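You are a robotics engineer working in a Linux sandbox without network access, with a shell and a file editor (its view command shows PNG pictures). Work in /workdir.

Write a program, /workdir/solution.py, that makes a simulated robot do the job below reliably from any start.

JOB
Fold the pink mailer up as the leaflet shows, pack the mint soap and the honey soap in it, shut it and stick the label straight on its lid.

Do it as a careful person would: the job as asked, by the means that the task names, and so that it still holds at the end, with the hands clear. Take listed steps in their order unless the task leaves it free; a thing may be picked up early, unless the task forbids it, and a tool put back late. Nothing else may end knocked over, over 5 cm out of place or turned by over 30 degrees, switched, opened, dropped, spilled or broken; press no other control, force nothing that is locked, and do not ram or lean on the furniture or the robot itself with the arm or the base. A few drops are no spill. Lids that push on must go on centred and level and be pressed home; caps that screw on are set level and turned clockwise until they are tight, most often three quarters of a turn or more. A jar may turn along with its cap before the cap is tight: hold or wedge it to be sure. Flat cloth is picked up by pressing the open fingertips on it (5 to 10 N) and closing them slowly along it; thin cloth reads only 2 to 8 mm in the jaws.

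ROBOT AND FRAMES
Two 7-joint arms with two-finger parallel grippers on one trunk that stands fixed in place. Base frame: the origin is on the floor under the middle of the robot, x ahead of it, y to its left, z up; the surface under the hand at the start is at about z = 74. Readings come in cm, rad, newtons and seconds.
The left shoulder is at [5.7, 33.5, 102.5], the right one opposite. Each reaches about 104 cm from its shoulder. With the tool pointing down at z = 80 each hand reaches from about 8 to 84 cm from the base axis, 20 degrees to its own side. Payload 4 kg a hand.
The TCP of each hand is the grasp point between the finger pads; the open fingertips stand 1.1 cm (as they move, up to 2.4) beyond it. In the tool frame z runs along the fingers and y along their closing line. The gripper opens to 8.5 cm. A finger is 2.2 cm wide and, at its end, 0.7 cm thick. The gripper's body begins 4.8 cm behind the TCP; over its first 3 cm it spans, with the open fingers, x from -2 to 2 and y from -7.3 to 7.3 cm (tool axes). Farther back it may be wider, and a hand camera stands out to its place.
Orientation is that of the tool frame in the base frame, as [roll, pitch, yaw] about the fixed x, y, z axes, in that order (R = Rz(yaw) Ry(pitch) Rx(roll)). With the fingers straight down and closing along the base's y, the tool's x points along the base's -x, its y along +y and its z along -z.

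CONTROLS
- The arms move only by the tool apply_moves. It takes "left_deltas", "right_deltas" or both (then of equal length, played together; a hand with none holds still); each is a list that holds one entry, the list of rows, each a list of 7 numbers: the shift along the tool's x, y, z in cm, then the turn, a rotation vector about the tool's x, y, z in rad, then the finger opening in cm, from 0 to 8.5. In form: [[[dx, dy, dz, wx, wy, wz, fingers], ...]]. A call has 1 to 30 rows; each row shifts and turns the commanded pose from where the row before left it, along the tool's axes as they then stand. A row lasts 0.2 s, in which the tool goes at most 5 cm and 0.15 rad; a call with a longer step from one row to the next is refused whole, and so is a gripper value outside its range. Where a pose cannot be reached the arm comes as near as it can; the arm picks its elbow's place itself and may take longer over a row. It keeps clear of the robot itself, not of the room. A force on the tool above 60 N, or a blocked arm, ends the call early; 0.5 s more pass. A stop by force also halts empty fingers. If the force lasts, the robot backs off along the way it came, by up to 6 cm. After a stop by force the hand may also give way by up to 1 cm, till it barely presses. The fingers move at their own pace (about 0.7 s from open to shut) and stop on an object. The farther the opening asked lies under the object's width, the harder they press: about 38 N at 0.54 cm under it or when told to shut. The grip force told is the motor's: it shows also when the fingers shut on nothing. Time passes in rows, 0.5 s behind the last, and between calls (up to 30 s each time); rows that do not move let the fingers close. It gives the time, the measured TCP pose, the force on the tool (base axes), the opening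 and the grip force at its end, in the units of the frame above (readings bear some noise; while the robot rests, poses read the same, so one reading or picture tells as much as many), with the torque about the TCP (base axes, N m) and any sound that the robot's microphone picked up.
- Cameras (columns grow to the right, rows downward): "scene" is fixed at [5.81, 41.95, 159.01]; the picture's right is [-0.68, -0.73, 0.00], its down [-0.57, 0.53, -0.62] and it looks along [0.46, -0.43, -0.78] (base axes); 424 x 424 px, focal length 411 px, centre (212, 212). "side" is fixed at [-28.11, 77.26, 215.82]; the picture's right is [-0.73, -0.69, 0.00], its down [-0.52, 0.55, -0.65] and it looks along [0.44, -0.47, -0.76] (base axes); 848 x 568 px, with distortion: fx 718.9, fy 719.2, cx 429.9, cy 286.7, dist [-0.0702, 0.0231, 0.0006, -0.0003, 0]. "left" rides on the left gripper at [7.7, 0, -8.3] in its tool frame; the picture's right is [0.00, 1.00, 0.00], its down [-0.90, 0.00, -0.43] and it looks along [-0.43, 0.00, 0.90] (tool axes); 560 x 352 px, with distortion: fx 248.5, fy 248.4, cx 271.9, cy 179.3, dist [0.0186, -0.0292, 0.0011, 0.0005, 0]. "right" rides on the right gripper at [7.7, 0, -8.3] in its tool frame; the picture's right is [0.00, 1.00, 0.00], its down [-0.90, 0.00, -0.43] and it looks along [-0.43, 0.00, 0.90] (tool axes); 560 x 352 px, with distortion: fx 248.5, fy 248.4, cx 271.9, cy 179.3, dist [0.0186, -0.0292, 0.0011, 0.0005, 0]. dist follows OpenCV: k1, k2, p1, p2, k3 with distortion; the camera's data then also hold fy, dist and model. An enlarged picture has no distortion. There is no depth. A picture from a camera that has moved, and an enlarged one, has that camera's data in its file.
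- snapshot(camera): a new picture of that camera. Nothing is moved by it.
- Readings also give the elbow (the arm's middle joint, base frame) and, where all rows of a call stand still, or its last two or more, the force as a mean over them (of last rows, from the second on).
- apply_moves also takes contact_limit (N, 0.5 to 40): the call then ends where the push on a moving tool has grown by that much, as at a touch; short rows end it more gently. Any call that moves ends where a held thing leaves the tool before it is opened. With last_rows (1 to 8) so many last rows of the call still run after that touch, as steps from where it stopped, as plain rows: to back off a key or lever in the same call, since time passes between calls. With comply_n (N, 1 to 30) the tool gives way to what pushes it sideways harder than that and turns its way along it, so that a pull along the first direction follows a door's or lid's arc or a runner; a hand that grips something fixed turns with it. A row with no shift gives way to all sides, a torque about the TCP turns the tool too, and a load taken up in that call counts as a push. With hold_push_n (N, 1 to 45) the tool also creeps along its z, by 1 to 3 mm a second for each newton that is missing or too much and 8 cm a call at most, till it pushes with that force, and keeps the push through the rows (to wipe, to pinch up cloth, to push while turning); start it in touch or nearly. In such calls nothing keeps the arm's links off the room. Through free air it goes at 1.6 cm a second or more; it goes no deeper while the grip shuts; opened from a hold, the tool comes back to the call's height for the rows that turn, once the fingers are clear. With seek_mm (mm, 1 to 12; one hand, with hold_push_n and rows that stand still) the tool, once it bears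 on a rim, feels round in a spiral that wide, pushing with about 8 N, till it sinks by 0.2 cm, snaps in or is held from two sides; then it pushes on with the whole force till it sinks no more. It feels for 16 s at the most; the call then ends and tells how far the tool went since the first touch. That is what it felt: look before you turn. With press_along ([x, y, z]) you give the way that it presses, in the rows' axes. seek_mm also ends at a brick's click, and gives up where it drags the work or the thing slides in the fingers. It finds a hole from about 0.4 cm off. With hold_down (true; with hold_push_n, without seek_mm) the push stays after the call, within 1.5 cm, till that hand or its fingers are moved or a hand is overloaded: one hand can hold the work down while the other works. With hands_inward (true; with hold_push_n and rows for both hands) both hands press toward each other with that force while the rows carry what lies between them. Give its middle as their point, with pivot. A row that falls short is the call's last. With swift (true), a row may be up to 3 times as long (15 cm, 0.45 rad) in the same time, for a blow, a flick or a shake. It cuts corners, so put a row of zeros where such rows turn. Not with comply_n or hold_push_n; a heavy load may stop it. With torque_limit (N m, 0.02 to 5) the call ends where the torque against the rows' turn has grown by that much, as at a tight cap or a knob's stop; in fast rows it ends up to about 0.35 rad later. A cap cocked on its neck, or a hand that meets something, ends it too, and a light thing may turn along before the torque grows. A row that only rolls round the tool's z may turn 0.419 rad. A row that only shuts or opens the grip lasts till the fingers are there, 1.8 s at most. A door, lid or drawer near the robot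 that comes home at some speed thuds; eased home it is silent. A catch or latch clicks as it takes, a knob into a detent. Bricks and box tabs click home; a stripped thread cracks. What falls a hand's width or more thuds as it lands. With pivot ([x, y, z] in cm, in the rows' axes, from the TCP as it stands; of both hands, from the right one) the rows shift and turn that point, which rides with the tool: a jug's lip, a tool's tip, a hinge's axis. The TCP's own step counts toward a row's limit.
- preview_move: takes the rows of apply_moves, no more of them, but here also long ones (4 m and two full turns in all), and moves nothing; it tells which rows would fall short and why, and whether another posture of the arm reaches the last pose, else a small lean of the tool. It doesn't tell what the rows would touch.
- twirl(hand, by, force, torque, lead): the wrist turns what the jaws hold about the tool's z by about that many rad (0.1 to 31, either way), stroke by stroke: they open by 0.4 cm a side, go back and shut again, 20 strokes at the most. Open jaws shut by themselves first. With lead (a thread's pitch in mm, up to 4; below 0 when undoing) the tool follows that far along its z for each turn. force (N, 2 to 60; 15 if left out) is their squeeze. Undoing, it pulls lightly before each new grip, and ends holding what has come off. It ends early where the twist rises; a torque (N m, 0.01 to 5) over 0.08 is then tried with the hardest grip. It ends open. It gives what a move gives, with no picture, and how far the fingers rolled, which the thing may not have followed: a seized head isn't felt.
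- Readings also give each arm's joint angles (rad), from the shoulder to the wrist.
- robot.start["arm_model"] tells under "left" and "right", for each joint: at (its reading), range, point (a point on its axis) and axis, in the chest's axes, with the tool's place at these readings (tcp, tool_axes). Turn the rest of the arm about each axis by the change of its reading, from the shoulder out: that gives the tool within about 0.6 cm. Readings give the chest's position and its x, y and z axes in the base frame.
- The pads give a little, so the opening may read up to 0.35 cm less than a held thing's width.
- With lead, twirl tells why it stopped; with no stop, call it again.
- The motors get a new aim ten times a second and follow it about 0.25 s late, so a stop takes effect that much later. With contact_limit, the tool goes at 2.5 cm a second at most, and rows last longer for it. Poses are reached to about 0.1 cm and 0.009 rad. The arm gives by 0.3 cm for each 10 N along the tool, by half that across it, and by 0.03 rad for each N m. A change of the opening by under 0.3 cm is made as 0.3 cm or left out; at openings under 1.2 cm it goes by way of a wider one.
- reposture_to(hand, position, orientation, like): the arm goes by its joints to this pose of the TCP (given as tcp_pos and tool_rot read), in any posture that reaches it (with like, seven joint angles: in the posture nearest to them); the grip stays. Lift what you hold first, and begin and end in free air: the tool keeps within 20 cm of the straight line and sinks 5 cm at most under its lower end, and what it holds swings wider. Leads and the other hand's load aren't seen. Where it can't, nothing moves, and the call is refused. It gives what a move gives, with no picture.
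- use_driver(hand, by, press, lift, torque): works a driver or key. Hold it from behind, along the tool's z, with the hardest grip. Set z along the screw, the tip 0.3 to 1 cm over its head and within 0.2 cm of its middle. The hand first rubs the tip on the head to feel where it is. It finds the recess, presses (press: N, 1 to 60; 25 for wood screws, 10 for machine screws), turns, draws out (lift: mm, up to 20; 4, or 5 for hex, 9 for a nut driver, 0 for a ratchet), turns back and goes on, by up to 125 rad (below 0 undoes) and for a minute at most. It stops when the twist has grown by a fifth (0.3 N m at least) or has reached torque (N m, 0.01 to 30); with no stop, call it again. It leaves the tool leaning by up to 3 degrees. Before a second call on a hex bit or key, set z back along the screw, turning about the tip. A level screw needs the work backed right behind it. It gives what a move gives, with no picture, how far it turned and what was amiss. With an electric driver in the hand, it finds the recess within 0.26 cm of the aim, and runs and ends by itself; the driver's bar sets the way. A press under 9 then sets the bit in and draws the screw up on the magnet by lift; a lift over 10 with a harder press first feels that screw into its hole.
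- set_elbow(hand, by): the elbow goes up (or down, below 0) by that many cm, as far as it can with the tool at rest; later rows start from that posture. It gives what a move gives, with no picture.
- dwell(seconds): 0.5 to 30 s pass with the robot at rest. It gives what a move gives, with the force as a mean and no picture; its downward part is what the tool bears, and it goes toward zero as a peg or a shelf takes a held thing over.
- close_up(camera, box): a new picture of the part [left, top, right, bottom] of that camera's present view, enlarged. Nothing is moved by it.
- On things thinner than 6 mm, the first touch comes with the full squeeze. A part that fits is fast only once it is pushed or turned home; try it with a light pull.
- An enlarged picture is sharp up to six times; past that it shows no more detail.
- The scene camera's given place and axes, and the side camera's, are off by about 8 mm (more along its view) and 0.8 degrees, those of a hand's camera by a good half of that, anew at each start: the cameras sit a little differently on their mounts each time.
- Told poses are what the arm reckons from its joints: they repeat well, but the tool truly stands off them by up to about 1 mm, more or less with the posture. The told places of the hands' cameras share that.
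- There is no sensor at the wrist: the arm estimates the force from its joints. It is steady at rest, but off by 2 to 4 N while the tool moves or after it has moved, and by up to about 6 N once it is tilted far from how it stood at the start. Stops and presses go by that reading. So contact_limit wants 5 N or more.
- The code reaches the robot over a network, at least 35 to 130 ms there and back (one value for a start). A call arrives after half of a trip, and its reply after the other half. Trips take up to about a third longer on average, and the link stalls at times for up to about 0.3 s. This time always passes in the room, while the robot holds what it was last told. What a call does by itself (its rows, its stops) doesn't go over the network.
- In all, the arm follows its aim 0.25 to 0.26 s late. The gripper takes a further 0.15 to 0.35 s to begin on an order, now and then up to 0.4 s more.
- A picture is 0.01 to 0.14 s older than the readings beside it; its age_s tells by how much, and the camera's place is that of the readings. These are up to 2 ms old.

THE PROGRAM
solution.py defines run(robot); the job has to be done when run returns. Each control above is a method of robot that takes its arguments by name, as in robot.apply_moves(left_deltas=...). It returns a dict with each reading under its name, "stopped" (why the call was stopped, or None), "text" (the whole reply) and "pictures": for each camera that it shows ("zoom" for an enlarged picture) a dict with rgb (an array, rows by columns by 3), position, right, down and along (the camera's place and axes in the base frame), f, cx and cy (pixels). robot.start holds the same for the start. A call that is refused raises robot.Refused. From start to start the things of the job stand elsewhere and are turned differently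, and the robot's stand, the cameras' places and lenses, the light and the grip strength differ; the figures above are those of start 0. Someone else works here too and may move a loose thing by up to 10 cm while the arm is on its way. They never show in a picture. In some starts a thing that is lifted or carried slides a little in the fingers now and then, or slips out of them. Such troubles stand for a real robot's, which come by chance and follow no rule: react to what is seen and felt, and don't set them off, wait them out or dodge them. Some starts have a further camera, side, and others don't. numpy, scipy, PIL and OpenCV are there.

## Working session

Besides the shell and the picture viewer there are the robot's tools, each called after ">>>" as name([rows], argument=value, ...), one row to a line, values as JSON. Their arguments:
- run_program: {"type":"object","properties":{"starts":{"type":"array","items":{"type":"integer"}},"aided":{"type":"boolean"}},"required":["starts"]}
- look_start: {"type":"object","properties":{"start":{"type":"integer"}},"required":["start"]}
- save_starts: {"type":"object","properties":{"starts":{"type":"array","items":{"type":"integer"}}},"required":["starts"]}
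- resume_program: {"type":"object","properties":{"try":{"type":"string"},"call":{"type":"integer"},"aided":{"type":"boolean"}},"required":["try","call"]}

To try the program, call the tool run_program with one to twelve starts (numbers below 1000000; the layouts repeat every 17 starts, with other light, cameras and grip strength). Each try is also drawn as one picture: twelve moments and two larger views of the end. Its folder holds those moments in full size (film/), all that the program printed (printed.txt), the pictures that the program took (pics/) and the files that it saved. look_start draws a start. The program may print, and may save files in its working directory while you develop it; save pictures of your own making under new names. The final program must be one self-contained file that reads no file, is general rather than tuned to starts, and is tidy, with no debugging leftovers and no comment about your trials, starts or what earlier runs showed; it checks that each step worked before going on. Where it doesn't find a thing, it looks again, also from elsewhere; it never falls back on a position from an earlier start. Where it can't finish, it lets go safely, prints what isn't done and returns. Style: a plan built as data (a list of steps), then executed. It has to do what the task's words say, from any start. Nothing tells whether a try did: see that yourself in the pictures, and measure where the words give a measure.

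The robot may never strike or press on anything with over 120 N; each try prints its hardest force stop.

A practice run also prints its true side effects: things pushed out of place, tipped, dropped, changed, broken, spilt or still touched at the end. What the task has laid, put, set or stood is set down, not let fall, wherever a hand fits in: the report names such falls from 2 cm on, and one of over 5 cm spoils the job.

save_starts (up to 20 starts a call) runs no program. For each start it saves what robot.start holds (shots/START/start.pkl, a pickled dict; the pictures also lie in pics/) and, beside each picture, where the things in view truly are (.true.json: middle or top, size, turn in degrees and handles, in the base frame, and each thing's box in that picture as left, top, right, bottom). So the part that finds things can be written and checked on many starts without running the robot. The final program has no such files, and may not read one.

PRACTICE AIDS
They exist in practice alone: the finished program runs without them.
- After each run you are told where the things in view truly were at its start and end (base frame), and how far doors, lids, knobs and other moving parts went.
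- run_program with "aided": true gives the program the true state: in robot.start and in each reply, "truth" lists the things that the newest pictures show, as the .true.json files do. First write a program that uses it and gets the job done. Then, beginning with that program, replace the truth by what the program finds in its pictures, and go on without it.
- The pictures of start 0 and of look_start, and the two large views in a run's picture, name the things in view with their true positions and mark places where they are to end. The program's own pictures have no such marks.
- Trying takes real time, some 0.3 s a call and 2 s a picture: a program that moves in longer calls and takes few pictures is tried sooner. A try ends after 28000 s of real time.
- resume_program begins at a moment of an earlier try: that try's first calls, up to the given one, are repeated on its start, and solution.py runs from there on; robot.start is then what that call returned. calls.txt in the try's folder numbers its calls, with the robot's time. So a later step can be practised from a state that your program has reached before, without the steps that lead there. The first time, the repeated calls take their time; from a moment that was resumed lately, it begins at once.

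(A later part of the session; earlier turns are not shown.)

```bash
cd /workdir && cat src/1_geometry.py
```

```text
"""Fold the pink mailer, pack both soaps, shut the lid and stick the label on it.

Lengths are in cm and angles in degrees. A side is +1 (left) or -1 (right).

A hand pose is the array [x, y, z, heading, lean x, lean y, opening]: the place of the fingertips,
the direction of the hand's camera side, and the way the wrist leans off the vertical.
The mailer's own frame sits under the middle of its floor, with X toward the lid and Y to the left.
"""
import math
from collections import namedtuple

import cv2
import numpy as np
from scipy.spatial.transform import Rotation

LEFT, RIGHT = 1, -1
BOTH = (LEFT, RIGHT)
NAME = {LEFT: 'left', RIGHT: 'right'}
UP = np.array([0.0, 0.0, 1.0])


class Trouble(Exception):
    """A step cannot go on as it was planned."""


# ---------------------------------------------------------------- poses and frames

def sin(angle):
    return math.sin(math.radians(angle))


def cos(angle):
    return math.cos(math.radians(angle))


def wrap(angle, middle=0.0):
    return middle + (angle - middle + 180) % 360 - 180


def turn(vector):
    return Rotation.from_rotvec(vector, degrees=True).as_matrix()


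def pose(x, y, z, heading, lean_x=0.0, lean_y=0.0, opening=0.0):
    return np.array([x, y, z, heading, lean_x, lean_y, opening], float)


def shifted(q, shift):
    return np.r_[q[:3] + shift, q[3:]]


def opened(q, opening):
    return np.r_[q[:6], opening]


def tool_axes(q):
    return turn([-q[5], q[4], 0]) @ turn(UP * q[3]) @ np.diag([1.0, -1.0, -1.0])


def offset(q, x=0.0, y=0.0, z=0.0):
    """The pose that has the point (x, y, z) of its tool axes where q has the middle of its fingertips."""
    return shifted(q, -tool_axes(q) @ [x, y, z])


def finger_length(opening):
    """How far the fingertips, which swing on their links, stand beyond the TCP."""
    return math.sqrt(5.75 ** 2 - (opening / 2 - 0.55) ** 2) - 3.32


def to_tcp(q):
    axes = tool_axes(q)
    return q[:3] - axes[:, 2] * finger_length(q[6]), axes


def from_tcp(point, axes, opening, heading_near):
    up = -axes[:, 2]
    flat = max(math.hypot(up[0], up[1]), 1e-9)
    lean = math.degrees(math.atan2(flat, up[2])) * up[:2] / flat
    ahead = turn([-lean[1], lean[0], 0]).T @ axes[:, 0]
    heading = wrap(math.degrees(math.atan2(ahead[1], ahead[0])), heading_near)
    return np.r_[point - up * finger_length(opening), heading, lean, opening]


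def swung(q, centre, vector):
    """The pose q turned about a point by a rotation vector."""
    point, axes = to_tcp(q)
    return from_tcp(centre + turn(vector) @ (point - centre), turn(vector) @ axes, q[6], q[3])


class Frame:
    """A level frame."""

    def __init__(self, x, y, z, yaw):
        self.origin = np.array([x, y, z], float)
        self.yaw = wrap(yaw)
        self.axes = turn(UP * yaw)

    def points(self, local):
        return self.origin + np.asarray(local, float) @ self.axes.T

    def local(self, points):
        return (points - self.origin) @ self.axes

    def pose(self, side, x, y, z, heading, lean_x=0.0, lean_y=0.0, opening=0.0):
        """A pose given in this frame as for the left hand, and mirrored for the right one."""
        lean = self.axes[:2, :2] @ [lean_x, side * lean_y]
        return pose(*self.points([x, side * y, z]), side * heading + self.yaw, *lean, opening)

    def state(self):
        return dict(zip('xyz', self.origin), yaw=self.yaw)

    @staticmethod
    def of(state):
        return Frame(state['x'], state['y'], state['z'], state['yaw'])


# ---------------------------------------------------------------- the shapes of the things

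CARD = 0.16
FRONT, BACK, LID, TUCK = -4.91, 4.9, 10.52, 20.06
EAR, OUTER, TOP, INNER, WING = 8.86, 9.09, 14.68, 15.16, 8.26
FRONT_EDGE, TUCK_EDGE, SIDE_EDGE = -10.46, 25.25, 20.7
BOX_HEIGHT = 5.72
SOAP_LENGTH, SOAP_WIDTH, SOAP_HEIGHT = 7.0, 4.8, 2.0
LABEL_LENGTH, LABEL_WIDTH, LABEL_HEIGHT = 7.0, 5.8, 7.5

Part = namedtuple('Part', 'colour corners parent hinge axis', defaults=(None, None, None))


def prism(outline, low, high):
    return np.array([(x, y, z) for z in (low, high) for x, y in outline], float)


def both_sides(half):
    return half + [(x, -y) for x, y in half[::-1]]


def oblong(x0, x1, width):
    return both_sides([(x0, width / 2), (x1, width / 2)])


def mailer_parts():
    """The panels as they lie in the flat blank, each after the one that it is hinged to."""
    def panel(outline, parent=None, hinge=(0, 0), axis=(0, 0)):
        return Part('pink', prism(outline, 0, CARD), parent, np.r_[hinge, CARD / 2], np.r_[axis, 0.0])

    parts = {
        'floor': panel(oblong(FRONT, BACK, 2 * OUTER)),
        'front': panel(oblong(FRONT_EDGE, FRONT, 2 * EAR), 'floor', (FRONT, 0), (0, 1)),
        'back': panel(oblong(BACK, LID, 2 * EAR), 'floor', (BACK, 0), (0, -1)),
        'lid': panel(oblong(LID, TUCK, 2 * WING), 'back', (LID, 0), (0, -1)),
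        'tuck': panel(both_sides([(TUCK, 7.9), (23.1, 7.9), (24.6, 7.25), (TUCK_EDGE, 5.7)]), 'lid', (TUCK, 0), (0, -1)),
    }
    ear = [(10.46, EAR), (10.2, 11.0), (8.85, 13.4), (5.15, 13.4), (5.15, EAR)]
    wing = [(10.7, WING), (10.8, 9.2), (11.15, 10.0), (11.72, 10.8), (12.48, 11.5), (13.5, 12.3),
            (14.7, 13.03), (17.9, 13.03), (19.7, WING)]
    for side, name in NAME.items():
        for flap, parent, crease, outline in (
                ('front ear', 'front', EAR, [(-x, y) for x, y in ear]),
                ('back ear', 'back', EAR, ear),
                ('outer', 'floor', OUTER, [(-5, OUTER), (-5, TOP), (5, TOP), (5, OUTER)]),
                ('top', name + ' outer', TOP, [(-4.85, TOP), (-4.85, INNER), (4.85, INNER), (4.85, TOP)]),
                ('inner', name + ' top', INNER, [(-4.7, INNER), (-4.4, SIDE_EDGE), (4.4, SIDE_EDGE), (4.7, INNER)]),
                ('wing', 'lid', WING, wing)):
            parts[f'{name} {flap}'] = panel([(x, side * y) for x, y in outline], parent, (0, side * crease), (side, 0))
    return parts


def soap_parts(colour):
    return {'soap': Part(colour, prism(oblong(-SOAP_LENGTH / 2, SOAP_LENGTH / 2, SOAP_WIDTH), 0, SOAP_HEIGHT))}


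MAILER = mailer_parts()
LABEL = {'label': Part('white', prism(oblong(-LABEL_LENGTH / 2, LABEL_LENGTH / 2, LABEL_WIDTH), -0.01, 0.01))}
STAND = {'foot': Part('dark', prism(oblong(-1.55, 8.45, 10), -LABEL_HEIGHT, 1.5 - LABEL_HEIGHT))}


def corners(parts, state):
    """Every part's corners in the base frame; the state holds x, y, z, yaw and the angles of folded hinges."""
    frame = Frame.of(state)
    placed = {None: (frame.axes, frame.origin)}
    for name, part in parts.items():
        axes, origin = placed[part.parent]
        if state.get(name):
            fold = turn(part.axis * state[name])
            axes, origin = axes @ fold, origin + axes @ (part.hinge - fold @ part.hinge)
        placed[name] = axes, origin
    return [part.corners @ placed[name][0].T + placed[name][1] for name, part in parts.items()]
```

```bash
cd /workdir && cat src/2_sight.py
```

```text
# ---------------------------------------------------------------- pictures

def ramp(value, low, high):
    return np.clip((value - low) / (high - low), 0, 1)


def colour_maps(rgb):
    """For each colour, how surely a pixel shows a thing of that colour and how surely it shows what lies round it.

    Colours are told by their hue, after the wooden table has set the white balance.
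    """
    smooth = cv2.GaussianBlur(rgb.astype(np.float32), (0, 0), 0.7)
    log = np.log(smooth + 1)
    red, blue, light = log[..., 0] - log[..., 1], log[..., 2] - log[..., 1], log[..., 1]
    clipped = ramp(smooth[..., 0], 246, 252)
    washed_out = clipped.mean() > 0.25
    table = (red - blue > 0.45) & (light > 3.9)
    light = light - (np.median(light[table]) if table.mean() > 0.02 else 4.8)
    if table.mean() > 0.02 and not washed_out:
        red, blue = red - np.median(red[table]) + 0.29, blue - np.median(blue[table]) - 0.38
    hue, strength = np.degrees(np.arctan2(blue, red)), np.hypot(red, blue)
    lit = ramp(light, -1.3, -0.9)
    reddish = lit * np.maximum(ramp(red, 0.08, 0.16), clipped * washed_out)
    pink = reddish * ramp(blue, -0.28, -0.04)
    honey = lit * ramp(hue, -62, -68) * ramp(hue, -104, -96) * ramp(strength, 0.2, 0.35) * (not washed_out)
    mint = lit * ramp(hue, -100, -108) * ramp(hue, -165, -150) * ramp(strength, 0.1, 0.2)
    wood = (reddish - pink) * (1 - honey)
    pale = (1 - wood - pink) * ramp(light, -0.4, -0.1)
    white = ramp(strength, 0.22, 0.1) * (ramp(light, 0.0, 0.1) if washed_out else ramp(light, 0.0, 0.25))
    white = cv2.morphologyEx(white, cv2.MORPH_CLOSE, np.ones((5, 5)))
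    return {'pink': (pink, wood), 'wood': (wood, 1 - wood), 'mint': (mint, wood + pink), 'honey': (honey, wood + pink),
            'pale': (pale, wood + pink), 'white': (white, 1 - white), 'dark': (ramp(light, -0.3, -0.6) * (1 - reddish), wood + pink)}


def sample(image, pixels, blend=cv2.INTER_LINEAR):
    """The image's values at a two-dimensional array of pixel positions; zero outside."""
    return cv2.remap(image.astype(np.float32), pixels.astype(np.float32), None, blend)


class View:
    """One picture with its camera."""

    def __init__(self, camera, picture):
        self.camera = camera
        self.origin = np.array(picture['position'], float)
        self.axes = np.array([picture[axis] for axis in ('right', 'down', 'along')], float).T
        self.focal = np.array([picture['f'], picture.get('fy', picture['f'])])
        self.centre = np.array([picture['cx'], picture['cy']])
        self.lens = picture.get('dist')
        self.size = picture['rgb'].shape[:2]
        self.maps = colour_maps(picture['rgb'])

    def project(self, points, mounts):
        """Pixel positions of points; mounts holds how far each camera sits off its told place and axes."""
        error = [mounts.get((self.camera, index), 0.0) for index in range(6)]
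        local = ((points - self.origin) @ self.axes - error[:3]) @ turn(error[3:])
        flat = local[..., :2] / np.maximum(local[..., 2:], 1.0)
        if self.lens is not None:
            k1, k2, p1, p2, k3 = self.lens
            x, y = np.clip(flat[..., 0], -1.5, 1.5), np.clip(flat[..., 1], -1.5, 1.5)
            r = np.minimum(x * x + y * y, 2.2)
            skew = np.stack([2 * p1 * x * y + p2 * (r + 2 * x * x), 2 * p2 * x * y + p1 * (r + 2 * y * y)], -1)
            flat = flat * (1 + r * (k1 + r * (k2 + r * k3)))[..., None] + skew
        return np.clip(self.centre + self.focal * flat, -3000, 3000)

    def votes(self, colour):
        own, other = self.maps[colour]
        return own - other

    def draw(self, solids, mounts, scale=1):
        """The mask that convex solids cover, and for each solid the corners on its outline."""
        mask = np.zeros((self.size[0] * scale, self.size[1] * scale), np.uint8)
        pixels = np.split(self.project(np.vstack(solids), mounts), np.cumsum([len(solid) for solid in solids])[:-1])
        rims = [cv2.convexHull(part.astype(np.float32), returnPoints=False)[:, 0] for part in pixels]
        for part, rim in zip(pixels, rims):
            cv2.fillConvexPoly(mask, np.round(((part[rim] + 0.5) * scale - 0.5) * 16).astype(np.int32), 1, shift=4)
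        return mask, rims

    def outline(self, solids, mounts):
        """Points along the solids' common outline, as weights on their corners, and the outward direction at each."""
        mask, rims = self.draw(solids, mounts, 2)
        points = np.vstack(solids)
        pixels = self.project(points, mounts)
        weights, normals = [np.zeros((0, len(points)))], [np.zeros((0, 2))]
        for rim, first in zip(rims, np.cumsum([0] + [len(solid) for solid in solids])):
            for a, b in zip(rim + first, np.roll(rim, -1) + first):
                along = pixels[b] - pixels[a]
                count = min(int(np.linalg.norm(along) / 4), 50)
                if count:
                    rows = np.zeros((count, len(points)))
                    rows[:, b] = (np.arange(count) + 0.5) / count
                    rows[:, a] = 1 - rows[:, b]
                    weights.append(rows)
                    normals.append(np.tile([along[1], -along[0]] / np.linalg.norm(along), (count, 1)))
        weights, normals = np.vstack(weights), np.vstack(normals)
        if not len(weights):
            return weights, normals
        beyond = self.project(weights @ points, mounts)[:, None] + normals[:, None] * np.array([[1.2], [2.5], [4.0]])
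        free = sample(1 - mask, beyond * 2 + 0.5, cv2.INTER_NEAREST).min(1) > 0
        return weights[free], normals[free]

    def edges(self, colour, pixels, normals, reach):
        """How far along each normal the colour's edge lies, how clear it is, and whether the picture tells anything there."""
        steps = np.arange(-reach - 3, reach + 3.1, 0.5)
        own, other = (sample(image, pixels[:, None] + normals[:, None] * steps[:, None]) for image in self.maps[colour])
        windows = [np.lib.stride_tricks.sliding_window_view(values, 13, 1) for values in (own, other)]
        clear = windows[0][..., :5].mean(2) * windows[1][..., -5:].mean(2)
        best = (clear * (1 - 0.3 * np.abs(steps[6:-6]) / reach)).argmax(1)
        rows = np.arange(len(pixels))
        known = (windows[0] + windows[1])[:, clear.shape[1] // 2].mean(1) > 0.7
        share = (0.5 + (windows[0] - windows[1])[rows, best] / 2).sum(1)
        return steps[best] - 0.25 + share / 2, clear[rows, best], known


# ---------------------------------------------------------------- finding things in pictures

SP, SZ = 0.5, 1.0
class Sight:
    """Fits the known shapes to pictures. It first learns from the flat blank how the hands' cameras are mounted."""

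    def __init__(self):
        self.mounts = {}

    def search(self, views, parts, state, xs, ys, yaws):
        """The state, over a grid of places and turns, in which the parts lie best on their colours, and its score."""
        solids = corners(parts, dict(state, x=0, y=0, yaw=0))
        mixes = np.random.default_rng(0)
        places = np.array([(x, y, 0) for x in xs for y in ys])
        scores = np.zeros((len(yaws), len(places)))
        for solid, part in zip(solids, parts.values()):
            inside = mixes.dirichlet(np.full(len(solid), 0.15), max(6, 50 // len(parts))) @ solid
            for view in views:
                votes = view.votes(part.colour)
                for row, yaw in zip(scores, yaws):
                    pixels = view.project(places[:, None] + inside @ turn(UP * yaw).T, self.mounts)
                    row += sample(votes, pixels).mean(1) / len(parts)
        row, column = np.unravel_index(scores.argmax(), scores.shape)
        return dict(state, x=places[column, 0], y=places[column, 1], yaw=yaws[row]), scores.max()

    def cover(self, views, parts, state):
        """How many pixels of their colour the parts cover, less those of the table."""
        colour = next(iter(parts.values())).colour
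        solids = corners(parts, state)
        return sum(view.votes(colour)[view.draw(solids, self.mounts)[0] > 0].sum() for view in views)

    def fit(self, views, parts, colour, state, spreads, reaches=(12, 8, 5, 3, 3)):
        """Move the outline onto the colour's edges. Spreads names the free values and how far each may be off.

        Returns the new state and the share of the outline that lies on an edge.
        """
        state = {**self.mounts, **state}
        keys = list(spreads)
        spread = np.array([spreads[key] for key in keys], float)
        start = np.array([state.get(key, 0.0) for key in keys])
        values, agreement = start.copy(), 0.0
        for reach in reaches:
            state.update(zip(keys, values))
            nudged = [{**state, key: state[key] + 0.01} for key in keys]
            solids = corners(parts, state)
            points, moved = np.vstack(solids), [np.vstack(corners(parts, other)) for other in nudged]
            normal_matrix, pull = np.diag(spread ** -2), (start - values) * spread ** -2
            hits = told = 0
            for view in views:
                weights, normals = view.outline(solids, state)
                if not len(weights):
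                    continue
                pixels = view.project(weights @ points, state)
                gaps, clear, known = view.edges(colour, pixels, normals, reach)
                halo = (view.camera, colour)
                gaps -= state.get(halo, 0.0)
                slopes = np.array([((view.project(weights @ there, other) - pixels) * normals).sum(1) / 0.01 + (key == halo)
                                   for key, there, other in zip(keys, moved, nudged)])
                trust = ramp(clear, 0.2, 0.5) / (1 + (gaps / (0.3 * reach)) ** 2)
                normal_matrix += (slopes * trust) @ slopes.T
                pull += (slopes * trust) @ gaps
                hits += (known & (clear > 0.3) & (np.abs(gaps) < 2)).sum()
                told += known.sum()
            values = values + np.linalg.solve(normal_matrix, pull)
            agreement = hits / max(told, 20)
        state.update(zip(keys, values))
        return state, agreement

    def calibrate(self, views, state):
        """Fit the flat blank, the table's height and the cameras' mounts together."""
        spreads = {(view.camera, index): SP for view in views for index in (*range(6), 'pink')}
        spreads.update(x=3.0, y=3.0, z=SZ, yaw=10.0)
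        state, agreement = self.fit(views, MAILER, 'pink', state, spreads, (14, 10, 8, 5, 3, 3, 2))
        self.mounts = {key: state.pop(key) for key in list(state) if isinstance(key, tuple)}
        return state, agreement
```

```bash
cd /workdir && cat src/3_hands.py
```

```text
# ---------------------------------------------------------------- the arms

class Arm:
    """An arm's kinematics, to choose roomy postures and to tell what is in reach."""

    EASY = np.array([-0.2, 0.55, -0.8, 1.45, 0.4, 1.3, 2.45])

    def __init__(self, start, side):
        model = start['arm_model'][NAME[side]]
        chest, chest_axes = np.array(start['chest position']), np.array(start['chest axes'])
        self.side = side
        self.zero, self.limits = np.array(model['at']), np.array(model['range'])
        self.points = chest + np.array(model['point']) @ chest_axes
        self.axes = np.array(model['axis']) @ chest_axes
        self.axes /= np.linalg.norm(self.axes, axis=1)[:, None]
        self.tcp = chest + np.array(model['tcp']) @ chest_axes
        self.tool = (np.array(model['tool_axes']) @ chest_axes).T
        self.shoulder = self.points[1]

    def forward(self, joints):
        rotation, shift, points, axes = np.eye(3), np.zeros(3), [], []
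        turns = Rotation.from_rotvec(self.axes * (joints - self.zero)[:, None]).as_matrix()
        for point, axis, own in zip(self.points, self.axes, turns):
            points.append(rotation @ point + shift)
            axes.append(rotation @ axis)
            shift, rotation = shift + rotation @ (point - own @ point), rotation @ own
        return rotation @ self.tcp + shift, rotation @ self.tool, np.array(points), np.array(axes)

    def solve(self, q, joints):
        """Joint angles for the pose, found from the given ones on, and by how much they miss it."""
        goal, goal_axes = to_tcp(q)
        for round_ in range(20):
            tcp, tool, points, axes = self.forward(joints)
            error = np.r_[(goal - tcp) / 30, Rotation.from_matrix(goal_axes @ tool.T).as_rotvec()]
            slopes = np.vstack([np.cross(axes, tcp - points).T / 30, axes.T])
            inverse = slopes.T @ np.linalg.inv(slopes @ slopes.T + 1e-3 * np.eye(6))
            change = inverse @ error
            if round_ < 12:
                change += (np.eye(7) - inverse @ slopes) @ ((self.EASY - joints) * [0.2, 0.2, 0.2, 0, 0.06, 0.06, 0])
            joints = joints + change * min(1, 0.4 / (np.abs(change).max() + 1e-9))
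            joints = np.clip(joints, self.limits[:, 0] + 0.03, self.limits[:, 1] - 0.03)
        return joints, 30 * np.linalg.norm(error)

    def posture(self, q):
        """The posture that the arm comes to on a smooth way from its easy one to the pose."""
        easy, joints = pose(45, self.side * 28, 102, -90 * self.side, opening=q[6]), self.EASY
        for share in np.linspace(0, 1, 5):
            joints, miss = self.solve(easy + (q - easy) * share, joints)
        return joints, miss


class Hands:
    """Moves the hands along lists of poses and keeps what they were last told and what they read."""

    def __init__(self, robot):
        self.robot = robot
        self.reading = robot.start
        self.arms = {side: Arm(robot.start, side) for side in BOTH}
        self.aim = {side: self.measured(side, -45 * side) for side in BOTH}
        self.heard = ''

    def width(self, side):
        return self.reading[NAME[side] + '_grip_width']

    def force(self, side):
        return np.array(self.reading[NAME[side] + '_wrist_force'])

    def measured(self, side, heading_near):
        axes = Rotation.from_euler('xyz', self.reading[NAME[side] + '_tool_rot']).as_matrix()
        return from_tcp(np.array(self.reading[NAME[side] + '_tcp_pos']), axes, np.clip(self.width(side), 0, 8.5), heading_near)

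    def wait(self, seconds):
        self.reading = self.robot.dwell(seconds=seconds)

    def reposture(self, side, q):
        """Go through free air to a pose, in a roomy posture; the fingers stay as they are."""
        q = opened(q, self.aim[side][6])
        point, axes = to_tcp(q)
        try:
            self.reading = self.robot.reposture_to(hand=NAME[side], position=point.tolist(),
                                                   orientation=Rotation.from_matrix(axes).as_euler('xyz').tolist(),
                                                   like=self.arms[side].posture(q)[0].tolist())
        except self.robot.Refused:
            return self.move(side, q)
        self.aim[side] = q
        if self.reading['stopped']:
            self.take_stock()
            raise Trouble(f'the {NAME[side]} arm was stopped: {self.reading["stopped"]}')

    def take_stock(self):
        """After a stop the hands aim at where they stand."""
        for side, aim in self.aim.items():
            self.aim[side] = opened(self.measured(side, aim[3]), aim[6])

    def rows(self, ways, step, most_turn):
        """The poses of each hand row by row, such that the hands pass their waypoints together."""
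        rows = {side: [self.aim[side]] for side in ways}
        for index in range(max(len(way) for way in ways.values())):
            legs = {side: (rows[side][-1], way[min(index, len(way) - 1)]) for side, way in ways.items()}
            count = max(1, *(math.ceil(np.linalg.norm(b[:3] - a[:3]) / step - 1e-6) for a, b in legs.values()))
            while any(Rotation.from_matrix(tool_axes(u).T @ tool_axes(v)).magnitude() > math.radians(most_turn)
                      for a, b in legs.values() for u, v in zip(np.linspace(a, b, count + 1), np.linspace(a, b, count + 1)[1:])):
                count += 1 + count // 8
            for side, (a, b) in legs.items():
                rows[side].extend(np.linspace(a, b, count + 1)[1:])
        return rows

    def move(self, side, way, other=None, step=4.0, most_turn=8.2, settle=0):
        """Move one hand, or both, through the poses, by at most step and most_turn a row; settle adds still rows."""
        ways = {hand: np.atleast_2d(poses) for hand, poses in ((side, way), (-side, other)) if poses is not None}
        rows = {hand: poses + poses[-1:] * settle for hand, poses in self.rows(ways, step, most_turn).items()}
        for first in range(0, len(rows[side]) - 1, 30):
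            batch = {hand: poses[first:first + 31] for hand, poses in rows.items()}
            try:
                self.reading = self.robot.apply_moves(**{NAME[hand] + '_deltas': [self.deltas(poses)] for hand, poses in batch.items()})
            except self.robot.Refused as refusal:
                raise Trouble(f'a move was refused: {refusal}')
            self.heard += self.reading['text']
            self.aim.update({hand: poses[-1] for hand, poses in batch.items()})
            stop = self.reading['stopped'] or ('a pose is out of reach' if 'out of reach' in self.reading['text'] else None)
            if stop:
                self.take_stock()
                if 'left the tool' not in stop:
                    raise Trouble(stop)
                passed = np.argmin([np.linalg.norm(q[:3] - self.aim[side][:3]) for q in batch[side]])
                rest = {hand: poses[min(first + passed + 1, len(poses) - 1):] for hand, poses in rows.items()}
                return self.move(side, rest[side], rest.get(-side), step, most_turn)

    @staticmethod
    def deltas(poses):
        tcps = [to_tcp(q) for q in poses]
        return [np.r_[axes.T @ (goal - point), Rotation.from_matrix(axes.T @ goal_axes).as_rotvec(), q[6]].tolist()
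                for (point, axes), (goal, goal_axes), q in zip(tcps, tcps[1:], poses[1:])]

    def grip(self, side, opening, settle=2):
        self.move(side, opened(self.aim[side], opening), settle=settle)

    def lift(self, side, height, step=4.0):
        self.move(side, shifted(self.aim[side], UP * height), step=step)

    def back_off(self, side, distance):
        self.move(side, offset(self.aim[side], z=distance))
```

```bash
cd /workdir && cat dev/job.py
```

```text
from base import *
CARD = 0.16
HALF = [(-10.46, 0), (-10.46, 8.86), (-10.2, 11.0), (-8.85, 13.4), (-5.15, 13.4), (-5.0, 14.7), (-4.7, 14.7), (-4.4, 20.7), (4.4, 20.7), (4.7, 14.7), (5.0, 14.7), (5.15, 13.4),
        (8.85, 13.4), (10.2, 11.0), (10.5, 8.3), (11.2, 10.0), (12.5, 11.5), (14.7, 13.0), (17.9, 13.0), (19.7, 8.3), (20.06, 7.9), (23.1, 7.9), (24.6, 7.25), (25.25, 5.7)]
OUTLINE = np.array(HALF + [(x, -y) for x, y in HALF[:0:-1]])
NAME = {1: 'left', -1: 'right'}
wrap = lambda a: (a + 180) % 360 - 180

def tipped(q, dx=0, dy=0, dz=0):
    """the pose whose fingertip corner at (dx, dy) in the tool's axes is where q has the middle of the tips"""
    return mod(q, -axes(q) @ [dx, dy, dz])

class Job:
    def __init__(s, robot):
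        s.r = robot; s.b = Bot(robot); s.F = None
    def locate(s):
        b = s.b
        T = {t['name']: t for t in b.last.get('truth', [])}
        for cam in ('scene', 'side', 'left', 'right'):
            if 'pink mailer' in T: break
            b.last['truth'] = s.r.snapshot(camera=cam)['truth']; T = {t['name']: t for t in b.last['truth']}
        s.F = b.frame()
    def rep(s, tag, pic=None):
        b = s.b
        if pic: b.last['truth'] = s.r.snapshot(camera=pic)['truth']
        print('%s t%.0f' % (tag, b.last['time']), *[h[0] + str((s.F.M.T @ b.force(h)).round(0).astype(int)) for h in HANDS], b.state(), *b.sounds); b.sounds = []
    def at(s, side, x, y, z, head, lx=0, ly=0, g=0):
        return s.F(x, side * y, z, side * head, lx, side * ly, g)
    def go(s, side, way, other=None, **kw):
        ways = {NAME[side]: way}
        if other is not None: ways[NAME[-side]] = other
        return s.b.move(**ways, **kw)
    def cmd(s, side):
        return s.b.cmd[NAME[side]]
    def back_off(s, side, d):
        q = s.cmd(side)
        return mod(q, -axes(q)[:, 2] * d)
    def hover(s, side, q, height):
        a = s.cmd(side); z = s.F.c[2] + height
        s.go(side, [mod(a, z=max(a[2], z)), mod(q, z=max(q[2], z))])
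    def hold(s, side, x, y, lx, ly, press, z=CARD, head=None):
        head = math.degrees(math.atan2(ly, lx)) - 180 if head is None else head
        head = (head + 220) % 360 - 220
        q = tipped(s.at(side, x, y, z, head, lx, ly), -1.1)
        return [mod(q, UP * 8), mod(q, UP * 0.4), mod(q, -UP * press)]
    def press(s, side, way):
        s.go(side, way[:-1]); s.go(side, way[-1], step=0.7)

    def slide(s, edge, y):
        b = s.b
        for attempt in range(6):
            s.locate(); F = s.F
            goal = np.array([edge + 12.5, y])
            if abs(F.yaw) < 3 and np.abs(F.c[:2] - goal).max() < 1.0: return
            turn = -F.yaw / math.ceil(abs(F.yaw) / 62 + 1e-9)
            frames = []
            for t in np.linspace(0, 1, 9):
                yaw = F.yaw + turn * t
                pts = OUTLINE @ rz(yaw)[:2, :2].T
                want = np.array([max(edge - 1.5 - pts[:, 0].min(), goal[0] if abs(yaw) < 30 else 0), y - (pts[:, 1].min() + 20.8)])
                frames.append(Frame(*(F.c[:2] + (want - F.c[:2]) * min(1, t * 1.5)), F.c[2], yaw))
            u = frames[4].M[1, :2]
            ways = {}
            for side in (1, -1):
                p = next(p for p in (np.array([2.5, 0]) + side * u * r for r in np.arange(13, 5, -0.5)) if cv2.pointPolygonTest(OUTLINE.astype(np.float32), tuple(p), True) > 2.2)
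                ways[NAME[side]] = [P(*f.pt(*p, CARD - 0.6), -150 * side + f.yaw - frames[4].yaw, 0, 0) for f in frames]
            b.move(**{h: [mod(w[0], UP * 10), mod(w[0], UP * 1.0)] for h, w in ways.items()})
            b.move(**{h: w[0] for h, w in ways.items()}, step=0.5)
            b.move(**ways, step=1.2)
            s.F = b.F = frames[-1]; s.rep('slid')
            b.move(**{h: mod(w[-1], UP * 10) for h, w in ways.items()})

    def front(s, c=0.55):
        s.locate()
        def lead(x, z, lean=0):
            return tipped(s.at(-1, x, 2.4, z, -180, -lean, 0), -1.1)
        def arc(x0, r, a, lean=0):
            return lead(x0 - r * cos(a), r * sin(a), lean)
        way = s.hold(1, 8.2, -1.5, 15, 26, 1.7)
        s.go(1, way[:2], [lead(-11, 8), lead(-11, 0.5)])
        s.go(1, way[2], lead(-11, -0.2), step=0.7)
        s.go(-1, lead(-10.46 + c, -0.2), step=0.3); s.rep('in')
        s.go(-1, [arc(4.9, 15.36 - c, a) for a in (3, 6)], step=0.25); s.rep('6')
        s.go(-1, [arc(4.9, 15.36 - c, a) for a in (12, 18)], step=0.5); s.rep('18')
        s.go(-1, [arc(4.9, 15.36 - c, a) for a in (24, 30, 36, 42)], step=0.7); s.rep('42')
        s.go(-1, [arc(4.9, 17.5, 40), arc(4.9, 18, 20, 15), lead(-12.5, 1.8, 35)]); s.rep('off', 'side')
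        s.go(-1, lead(-8.6, 1.7, 35), step=1.5); s.rep('under')
        s.press(1, [s.back_off(1, 7)] + s.hold(1, 2.5, -1, 15, 26, 0.9)[1:]); s.rep('base')
        s.go(-1, [arc(-4.91, 4.3, a, 30 if a < 120 else 20) for a in (35, 50, 65, 80, 95, 110, 125, 140)], step=1.5); s.rep('140')
        s.r.dwell(seconds=10)
        s.go(-1, [arc(-4.91, 4.3, a, 20) for a in (120, 100, 80, 60)] + [lead(-9, 12, 20)], step=2)
        s.go(1, s.back_off(1, 12))

    def back(s):
        def under(a, r=17.3, y=8.5, lean=55, off=1.4, d=2.9):
            return tipped(s.at(-1, 4.9 + r * cos(a) + off * sin(a), y, r * sin(a) - off * cos(a), -90, 0, lean), dz=-d)
        def over(a, r, y, lean):
            return s.touching(s.at(-1, 4.9 + r * cos(a), y, r * sin(a), -90, 0, lean), [sin(a), 0, -cos(a)])
        foot = tipped(s.at(1, 0.5, 1, CARD, -180, -10, 0), 1.1)
        entry = tipped(s.at(-1, 21.9, 10, 2.3, -90, 0, 55), 1.1)
        s.go(1, [mod(foot, UP * 12), mod(foot, UP * 3)], [mod(entry, UP * 16), mod(entry, UP * 8)])
        s.go(1, mod(foot, UP * 0.3), step=1.5); s.go(1, mod(foot, -UP * 1.0), step=0.7); s.rep('held')
        s.go(-1, [entry, mod(entry, s.F.M @ [0, 3.6, 0])], step=2)
        s.go(-1, [under(a) for a in (20, 30, 40, 55, 70, 85)], step=2); s.rep('85')
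        s.go(-1, [under(a) for a in (70, 55, 43)], step=3)
        foot = tipped(s.at(1, -1.5, 14.3, CARD, -90, 0, 42), -1.1)
        s.go(1, [mod(s.cmd(1), UP * 8), mod(foot, UP * 8), mod(foot, UP * 0.5)])
        s.go(1, mod(foot, -UP * 1.2), step=0.7); s.rep('held')
        s.go(-1, [under(a) for a in (55, 70, 85, 100)] + [over(112, 16.5, 5, 45), over(125, 15, 3, 25), over(136, 13, 0, 10)], step=2); s.rep('136')
        s.go(-1, [over(138, 4.6, 0, 10), over(147, 4.6, 0, 10)], step=1.5); s.rep('147')
        s.r.dwell(seconds=10)
        s.go(-1, [over(137, 4.6, 0, 10), over(132, 12, 0, 10), over(120, 17, 0, 10), over(100, 19, 0, 10), over(80, 19, 0, 10), over(80, 23, 0, 10)], step=2); s.rep('rest')
        s.go(1, mod(s.cmd(1), UP * 2.5)); s.go(1, s.back_off(1, 10)); s.rep('free')

    def touching(s, q, normal, up=2.0):
        """q shifted along the normal (box frame) till the fingers just touch the card whose middle plane runs through q"""
        n = s.F.M @ normal; R = axes(q); g = q[6] / 2 + 0.75
        low = min(R @ [a, b, -d] @ n for a in (-1.1, 1.1) for b in (-g, g) for d in (0, up))
        return mod(q, n * (CARD / 2 - low))

    def ready(s, side, q):
        """by way of the hand's own side, into a fresh posture with q's orientation"""
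        a = s.cmd(side); spot = np.array([max(s.F.c[0] - 2, 46), s.F.c[1] + side * 25, s.F.c[2] + 27])
        s.go(side, [mod(a, z=max(a[2], spot[2] - 4)), np.r_[spot, a[3:]]])
        s.b.ready(NAME[side], np.r_[spot, q[3:]])
    def approach(s, side, q, d=8, height=23):
        s.ready(side, q)
        out = mod(q, -axes(q)[:, 2] * d)
        s.go(side, [mod(out, z=max(out[2], s.F.c[2] + height)), out]); s.go(side, q, step=2.5)
    def grip_pose(s, side, g=0, lean=26, z=2.7, y=4):
        return s.at(side, -4.95, y, z, -90, -1, lean, g)
    def drag(s, side, x, y):
        s.F = s.b.F = Frame(x, y, s.F.c[2], 0)
        s.go(side, s.grip_pose(side), step=2); s.rep('dragged')
    def grip_front(s, side, **kw):
        q = s.grip_pose(side, 4, **kw)
        s.approach(side, q)
        s.pinch(side); s.rep('grip %.2f' % s.b.last[NAME[side] + '_grip_width'])
    def pinch(s, side):
        q = s.cmd(side)
        s.go(side, mod(q, g=1.3)); s.go(side, mod(q, g=0), rest=2)
    def let_go(s, side, g=3, d=9):
        s.go(side, mod(s.cmd(side), g=g), rest=2)
        s.go(side, s.back_off(side, d))

    def ears(s, side):
        def push(end, a, r, z, head, lx, ly):
            x = end * 5.05
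            return s.touching(s.at(side, x - end * r * sin(a), 8.86 + r * cos(a), z, head, lx, ly), [end * cos(a), side * sin(a), 0])
        def sweep(end, keys):
            return [push(end, *(np.array(u) + (np.array(v) - u) * t)) for u, v in zip(keys, keys[1:]) for t in (0.5, 1)]
        keys = [(-20, 4.3, 1.4, -90, 0, 50), (20, 4.1, 1.4, -90, -2, 50), (50, 3.8, 1.6, -95, -16, 47), (90, 3.5, 1.6, -125, -26, 32), (125, 3.5, 1.3, -165, -27, 12), (160, 3.5, 1.2, -180, -27, 8)]
        s.approach(side, push(1, *keys[0]))
        s.go(side, sweep(1, keys[:4]), step=1.0); s.rep('90')
        s.go(side, sweep(1, keys[3:]), step=1.5); s.rep('back ear')
        s.r.dwell(seconds=3)
        s.go(side, [push(1, 130, 3.5, 1.3, -180, -27, 8), push(1, 100, 3.5, 2.0, -180, -27, 8), mod(push(1, 95, 3.5, 2.4, -180, -25, 8), s.F.M @ [-2, 0, 5])], step=2); s.rep('rest', 'side')
        keys = [(-25, 3.4, 2.4, -180, -8, 10), (10, 3.4, 2.4, -180, -8, 10), (50, 3.4, 2.4, -180, -8, 10), (90, 3.4, 2.4, -180, -8, 10), (125, 3.4, 2.4, -180, -6, 10), (160, 3.4, 2.4, -180, -4, 10)]
        q = push(-1, *keys[0])
        s.go(side, [mod(q, UP * 5), q])
        s.go(side, sweep(-1, keys), step=1.5); s.rep('front ear')
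        s.r.dwell(seconds=3)
        s.go(side, [push(-1, 130, *keys[0][1:]), mod(push(-1, 110, *keys[0][1:]), UP * 8)], step=2); s.rep('rest', 'side')

    def nudge(s, side, a=92, wait=0):
        def over(a, r):
            return s.touching(s.at(side, 4.9 + r * cos(a), 3, r * sin(a), -90, 0, 15), [sin(a), 0, -cos(a)])
        s.ready(side, over(62, 25)); s.hover(side, over(62, 25), 25)
        s.go(side, [over(62, 18.5), over(75, 18.5), over(a, 18.5)], step=2); s.rep('nudged', 'side')
        if wait: s.r.dwell(seconds=wait)
        s.go(side, [over(80, 18.5), over(72, 19), over(72, 24)], step=2); s.rep('rest', 'side')

    def rolled(s, side, q, angle):
        """the pose q when the box is rolled about its bottom edge on that side"""
        R = Rot.from_rotvec(s.F.M[:, 0] * -side * angle, degrees=True).as_matrix(); c = s.F.pt(0, side * 9.09, 0)
        p, X = tcp(q)
        return from_tcp(c + R @ (p - c), R @ X, q[6], q[3])

    def wall(s, side, x=-0.4, lx=-22):
        def inner(u, z, lean, g, lx=lx):
            return tipped(s.at(side, x, u, z, 0, lx, lean, g), 0, side * g / 2)
        def arc(a, g, r=8.0):
            return inner(9.09 + r * cos(a) + 0.8 * sin(a), r * sin(a) - 0.8 * cos(a), 45, g, lx * (a - 40) / 50)
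        hold = s.cmd(-side)
        entry = inner(22.5, 8.5, 45, 0, 0)
        s.ready(side, entry)
        s.go(side, [mod(entry, UP * 8), entry], [s.rolled(-side, hold, 11), s.rolled(-side, hold, 22)], turn=4)
        s.go(side, [inner(20, 7, 45, 0, 0), inner(16.8, 7, 45, 0, 0)], step=2); s.rep('under')
        s.go(side, [inner(16, 6.5, 45, 0, 0), arc(52, 0)], [s.rolled(-side, hold, 11), hold], step=1.5, turn=4); s.rep('52')
        s.go(side, [arc(65, 1.3), arc(78, 3), arc(90, 4.5)], step=1.5); s.rep('90')
        s.go(side, [inner(8.3, 9.3, 45, 6), inner(6.7, 9.0, 45, 6), inner(5.3, 7.3, 45, 6), inner(4.9, 4.6, 27, 4.9)], step=1); s.rep('k4')
        s.go(side, [inner(6.0, 2.8, 8, 3.3), inner(7.5, 2.6, 0, 1.8)], step=1); s.rep('k6')
        s.latch(side, x, lx)

    def latch(s, side, x=-0.4, lx=-22):
        for attempt in range(3):
            s.go(side, s.at(side, x, 8.85, 2.6, 0, lx, 0, 1.3), rest=2); s.go(side, mod(s.cmd(side), g=0), rest=2); s.rep('pinch %.2f' % s.b.last[NAME[side] + '_grip_width'])
            s.go(side, [s.at(side, x, 8.85, 2.6, 0, lx, 0, 1.3)], rest=2)
            s.go(side, [s.at(side, x, 9.7, 2.6, 0, lx, 0, 1.3), s.at(side, x, 9.7, 1.0, 0, lx, 0, 1.3)], step=0.4); done = any('click' in t for t in s.b.sounds); s.rep('drag')
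            s.go(side, s.at(side, x, 8.85, 1.0, 0, lx, 0, 2.5)); s.go(side, s.back_off(side, 7.2))
            q = tipped(s.at(side, x - 0.8, 8.85, 5.8, 0, lx, 0, 0), -1.1)
            s.go(side, mod(q, UP * 1.2), rest=2)
            for d in (0.5, 1.0):
                if done: break
                s.go(side, mod(q, -UP * d), step=0.4); done = any('click' in t for t in s.b.sounds); s.rep('press')
            s.go(side, mod(q, UP * 2))
            if done: break
            s.go(side, mod(q, UP * 2, g=3), rest=2)
        s.go(side, mod(q, s.F.M @ [-3, 0, 10]))

    def soap(s, name, y, push=0):
        t = {t['name']: t for t in s.r.snapshot(camera='scene')['truth']}[name]
        head = (t['yaw'] + 225) % 180 - 225
        print(t)
        q = P(*t['centre'][:2], s.F.c[2] + 0.75, head, 16 * cos(head), 16 * sin(head), 7.5)
        s.approach(1, q)
        s.go(1, mod(q, g=5.3)); s.go(1, mod(q, g=4.2), rest=3); g = s.b.last['left_grip_width']; s.rep('soap %.2f' % g)
        put = s.at(1, 0.2, y, 0.75 + CARD + 0.1, -180, -16, 0, 4.2)
        high = mod(put, s.F.M @ [-1.2, 0, 7])
        s.go(1, [mod(q, UP * 10, g=4.2), mod(high, s.F.M @ [-2, 12, 3]), high])
        s.go(1, [mod(put, UP * 2), put], step=1.5); s.rep('put')
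        s.go(1, mod(put, g=5.5), rest=2)
        if push:
            def lean(y, a):
                return tipped(s.at(1, 0.2, y, 1.0, -180, -16, -a, 5.5), 0, -2.75)
            s.go(1, [lean(y - 2.75, 8), lean(y - 2.3, 16), lean(push - 2.4, 16), lean(push - 2.75, 16)], step=0.7); s.rep('pushed')
        s.go(1, s.back_off(1, 9)); s.rep('packed')

    def grip_lid(s, side):
        s.approach(side, s.at(side, 4.9, 5.8, 11, -90, 0, 70, 4.5), d=9)
        s.pinch(side); s.rep('lid %.2f' % s.b.last[NAME[side] + '_grip_width'])

    def wing(s, side, g=3.6):
        def finger(x, y, g=g):
            return s.at(side, x + g / 2, y, 9.6, -90, 0, 70, g)
        s.approach(side, finger(7.2, 11.3), d=5)
        s.go(side, [finger(5.7, 11.3), finger(4.3, 11.3), finger(3.2, 10.8), finger(2.2, 9.8), finger(1.8, 8.6)], step=1.2); s.rep('90')
        s.go(side, [finger(1.8, 7), finger(1.9, 5.7), finger(4.72 - g / 2, 5.7)], step=1.2); s.rep('150')
        s.go(side, mod(s.cmd(side), g=0.9)); s.rep('pinch %.2f' % s.b.last[NAME[side] + '_grip_width'])
        s.go(side, mod(s.cmd(side), g=g)); s.go(side, [finger(1.8, 5.7), finger(1.8, 8.6), finger(1.8, 15)], step=2); s.rep('wing')

    def tuck(s, side, most=114):
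        def over(a, r=3.9):
            return s.touching(s.at(side, 4.9 - r * sin(a), 2, 15.16 + r * cos(a), -90, 0, 20), [cos(a), 0, sin(a)])
        s.ready(side, over(-20)); s.hover(side, over(-20), 25)
        s.go(side, [over(-20), over(0)])
        s.go(side, [over(a) for a in np.linspace(15, most, 8)], step=1.5); s.rep('tuck')
        s.go(side, [over(a) for a in (95, 75, 55, 35)] + [over(35, 9)], step=2); s.rep('rest')

    def shut(s, side, y=-3, g=3.4):
        def vee(a, t, lean):
            crease = np.array([4.9 - 9.54 * sin(a), 5.62 + 9.54 * cos(a)])
            d = g * cos(a - lean) / sin(t) - 0.12
            tip = crease + d * np.array([-sin(a + t), cos(a + t)]) + CARD / 2 * np.array([cos(a + t), sin(a + t)])
            x, z = tip + g / 2 * np.array([cos(lean), sin(lean)])
            return s.at(side, x, y, z, -90, -lean, 0, g)
        def top(a, d=1.6, g=6):
            return s.at(side, 4.9 - (9.54 - d) * sin(a) - g / 2, y, 5.62 + (9.54 - d) * cos(a) + CARD / 2, -90, 0, 0, g)
        q = tipped(s.at(-side, 0, 8.8, 5.78, -90, 0, 85), -1.1)
        s.go(-side, [mod(q, s.F.M @ [0, -side * 4, 2]), mod(q, UP * 0.8)]); s.go(-side, mod(q, -UP * 0.9), step=0.5); s.rep('held')
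        s.let_go(side, g, 7)
        first = vee(0, 110, 0)
        s.go(side, [mod(first, s.F.M @ [-8, 0, 0]), mod(first, s.F.M @ [-8, 0, 8]), mod(first, s.F.M @ [0.6, 0, 8]), mod(first, s.F.M @ [0.6, 0, 4])])
        s.go(side, first, step=1.2); s.rep('vee')
        for keys in ((8, 16, 24), (32, 40, 48), (54, 60), (64, 68)):
            s.go(side, [vee(a, 113, a * 0.38) for a in keys], step=0.8); s.rep('a%d' % keys[-1], 'side')
        s.go(side, top(70, 2.5), step=0.8, rest=2); s.rep('top')
        s.go(side, [top(80, 2), top(88), top(91)], step=0.6); s.rep('91')
        s.go(side, mod(top(90), -UP * 0.6), step=0.4); s.rep('home')
        s.go(side, mod(top(90), UP * 8), step=2); s.rep('free', 'side')
        s.go(-side, mod(q, UP * 1)); s.go(-side, mod(q, s.F.M @ [0, -side * 8, 6]))
```

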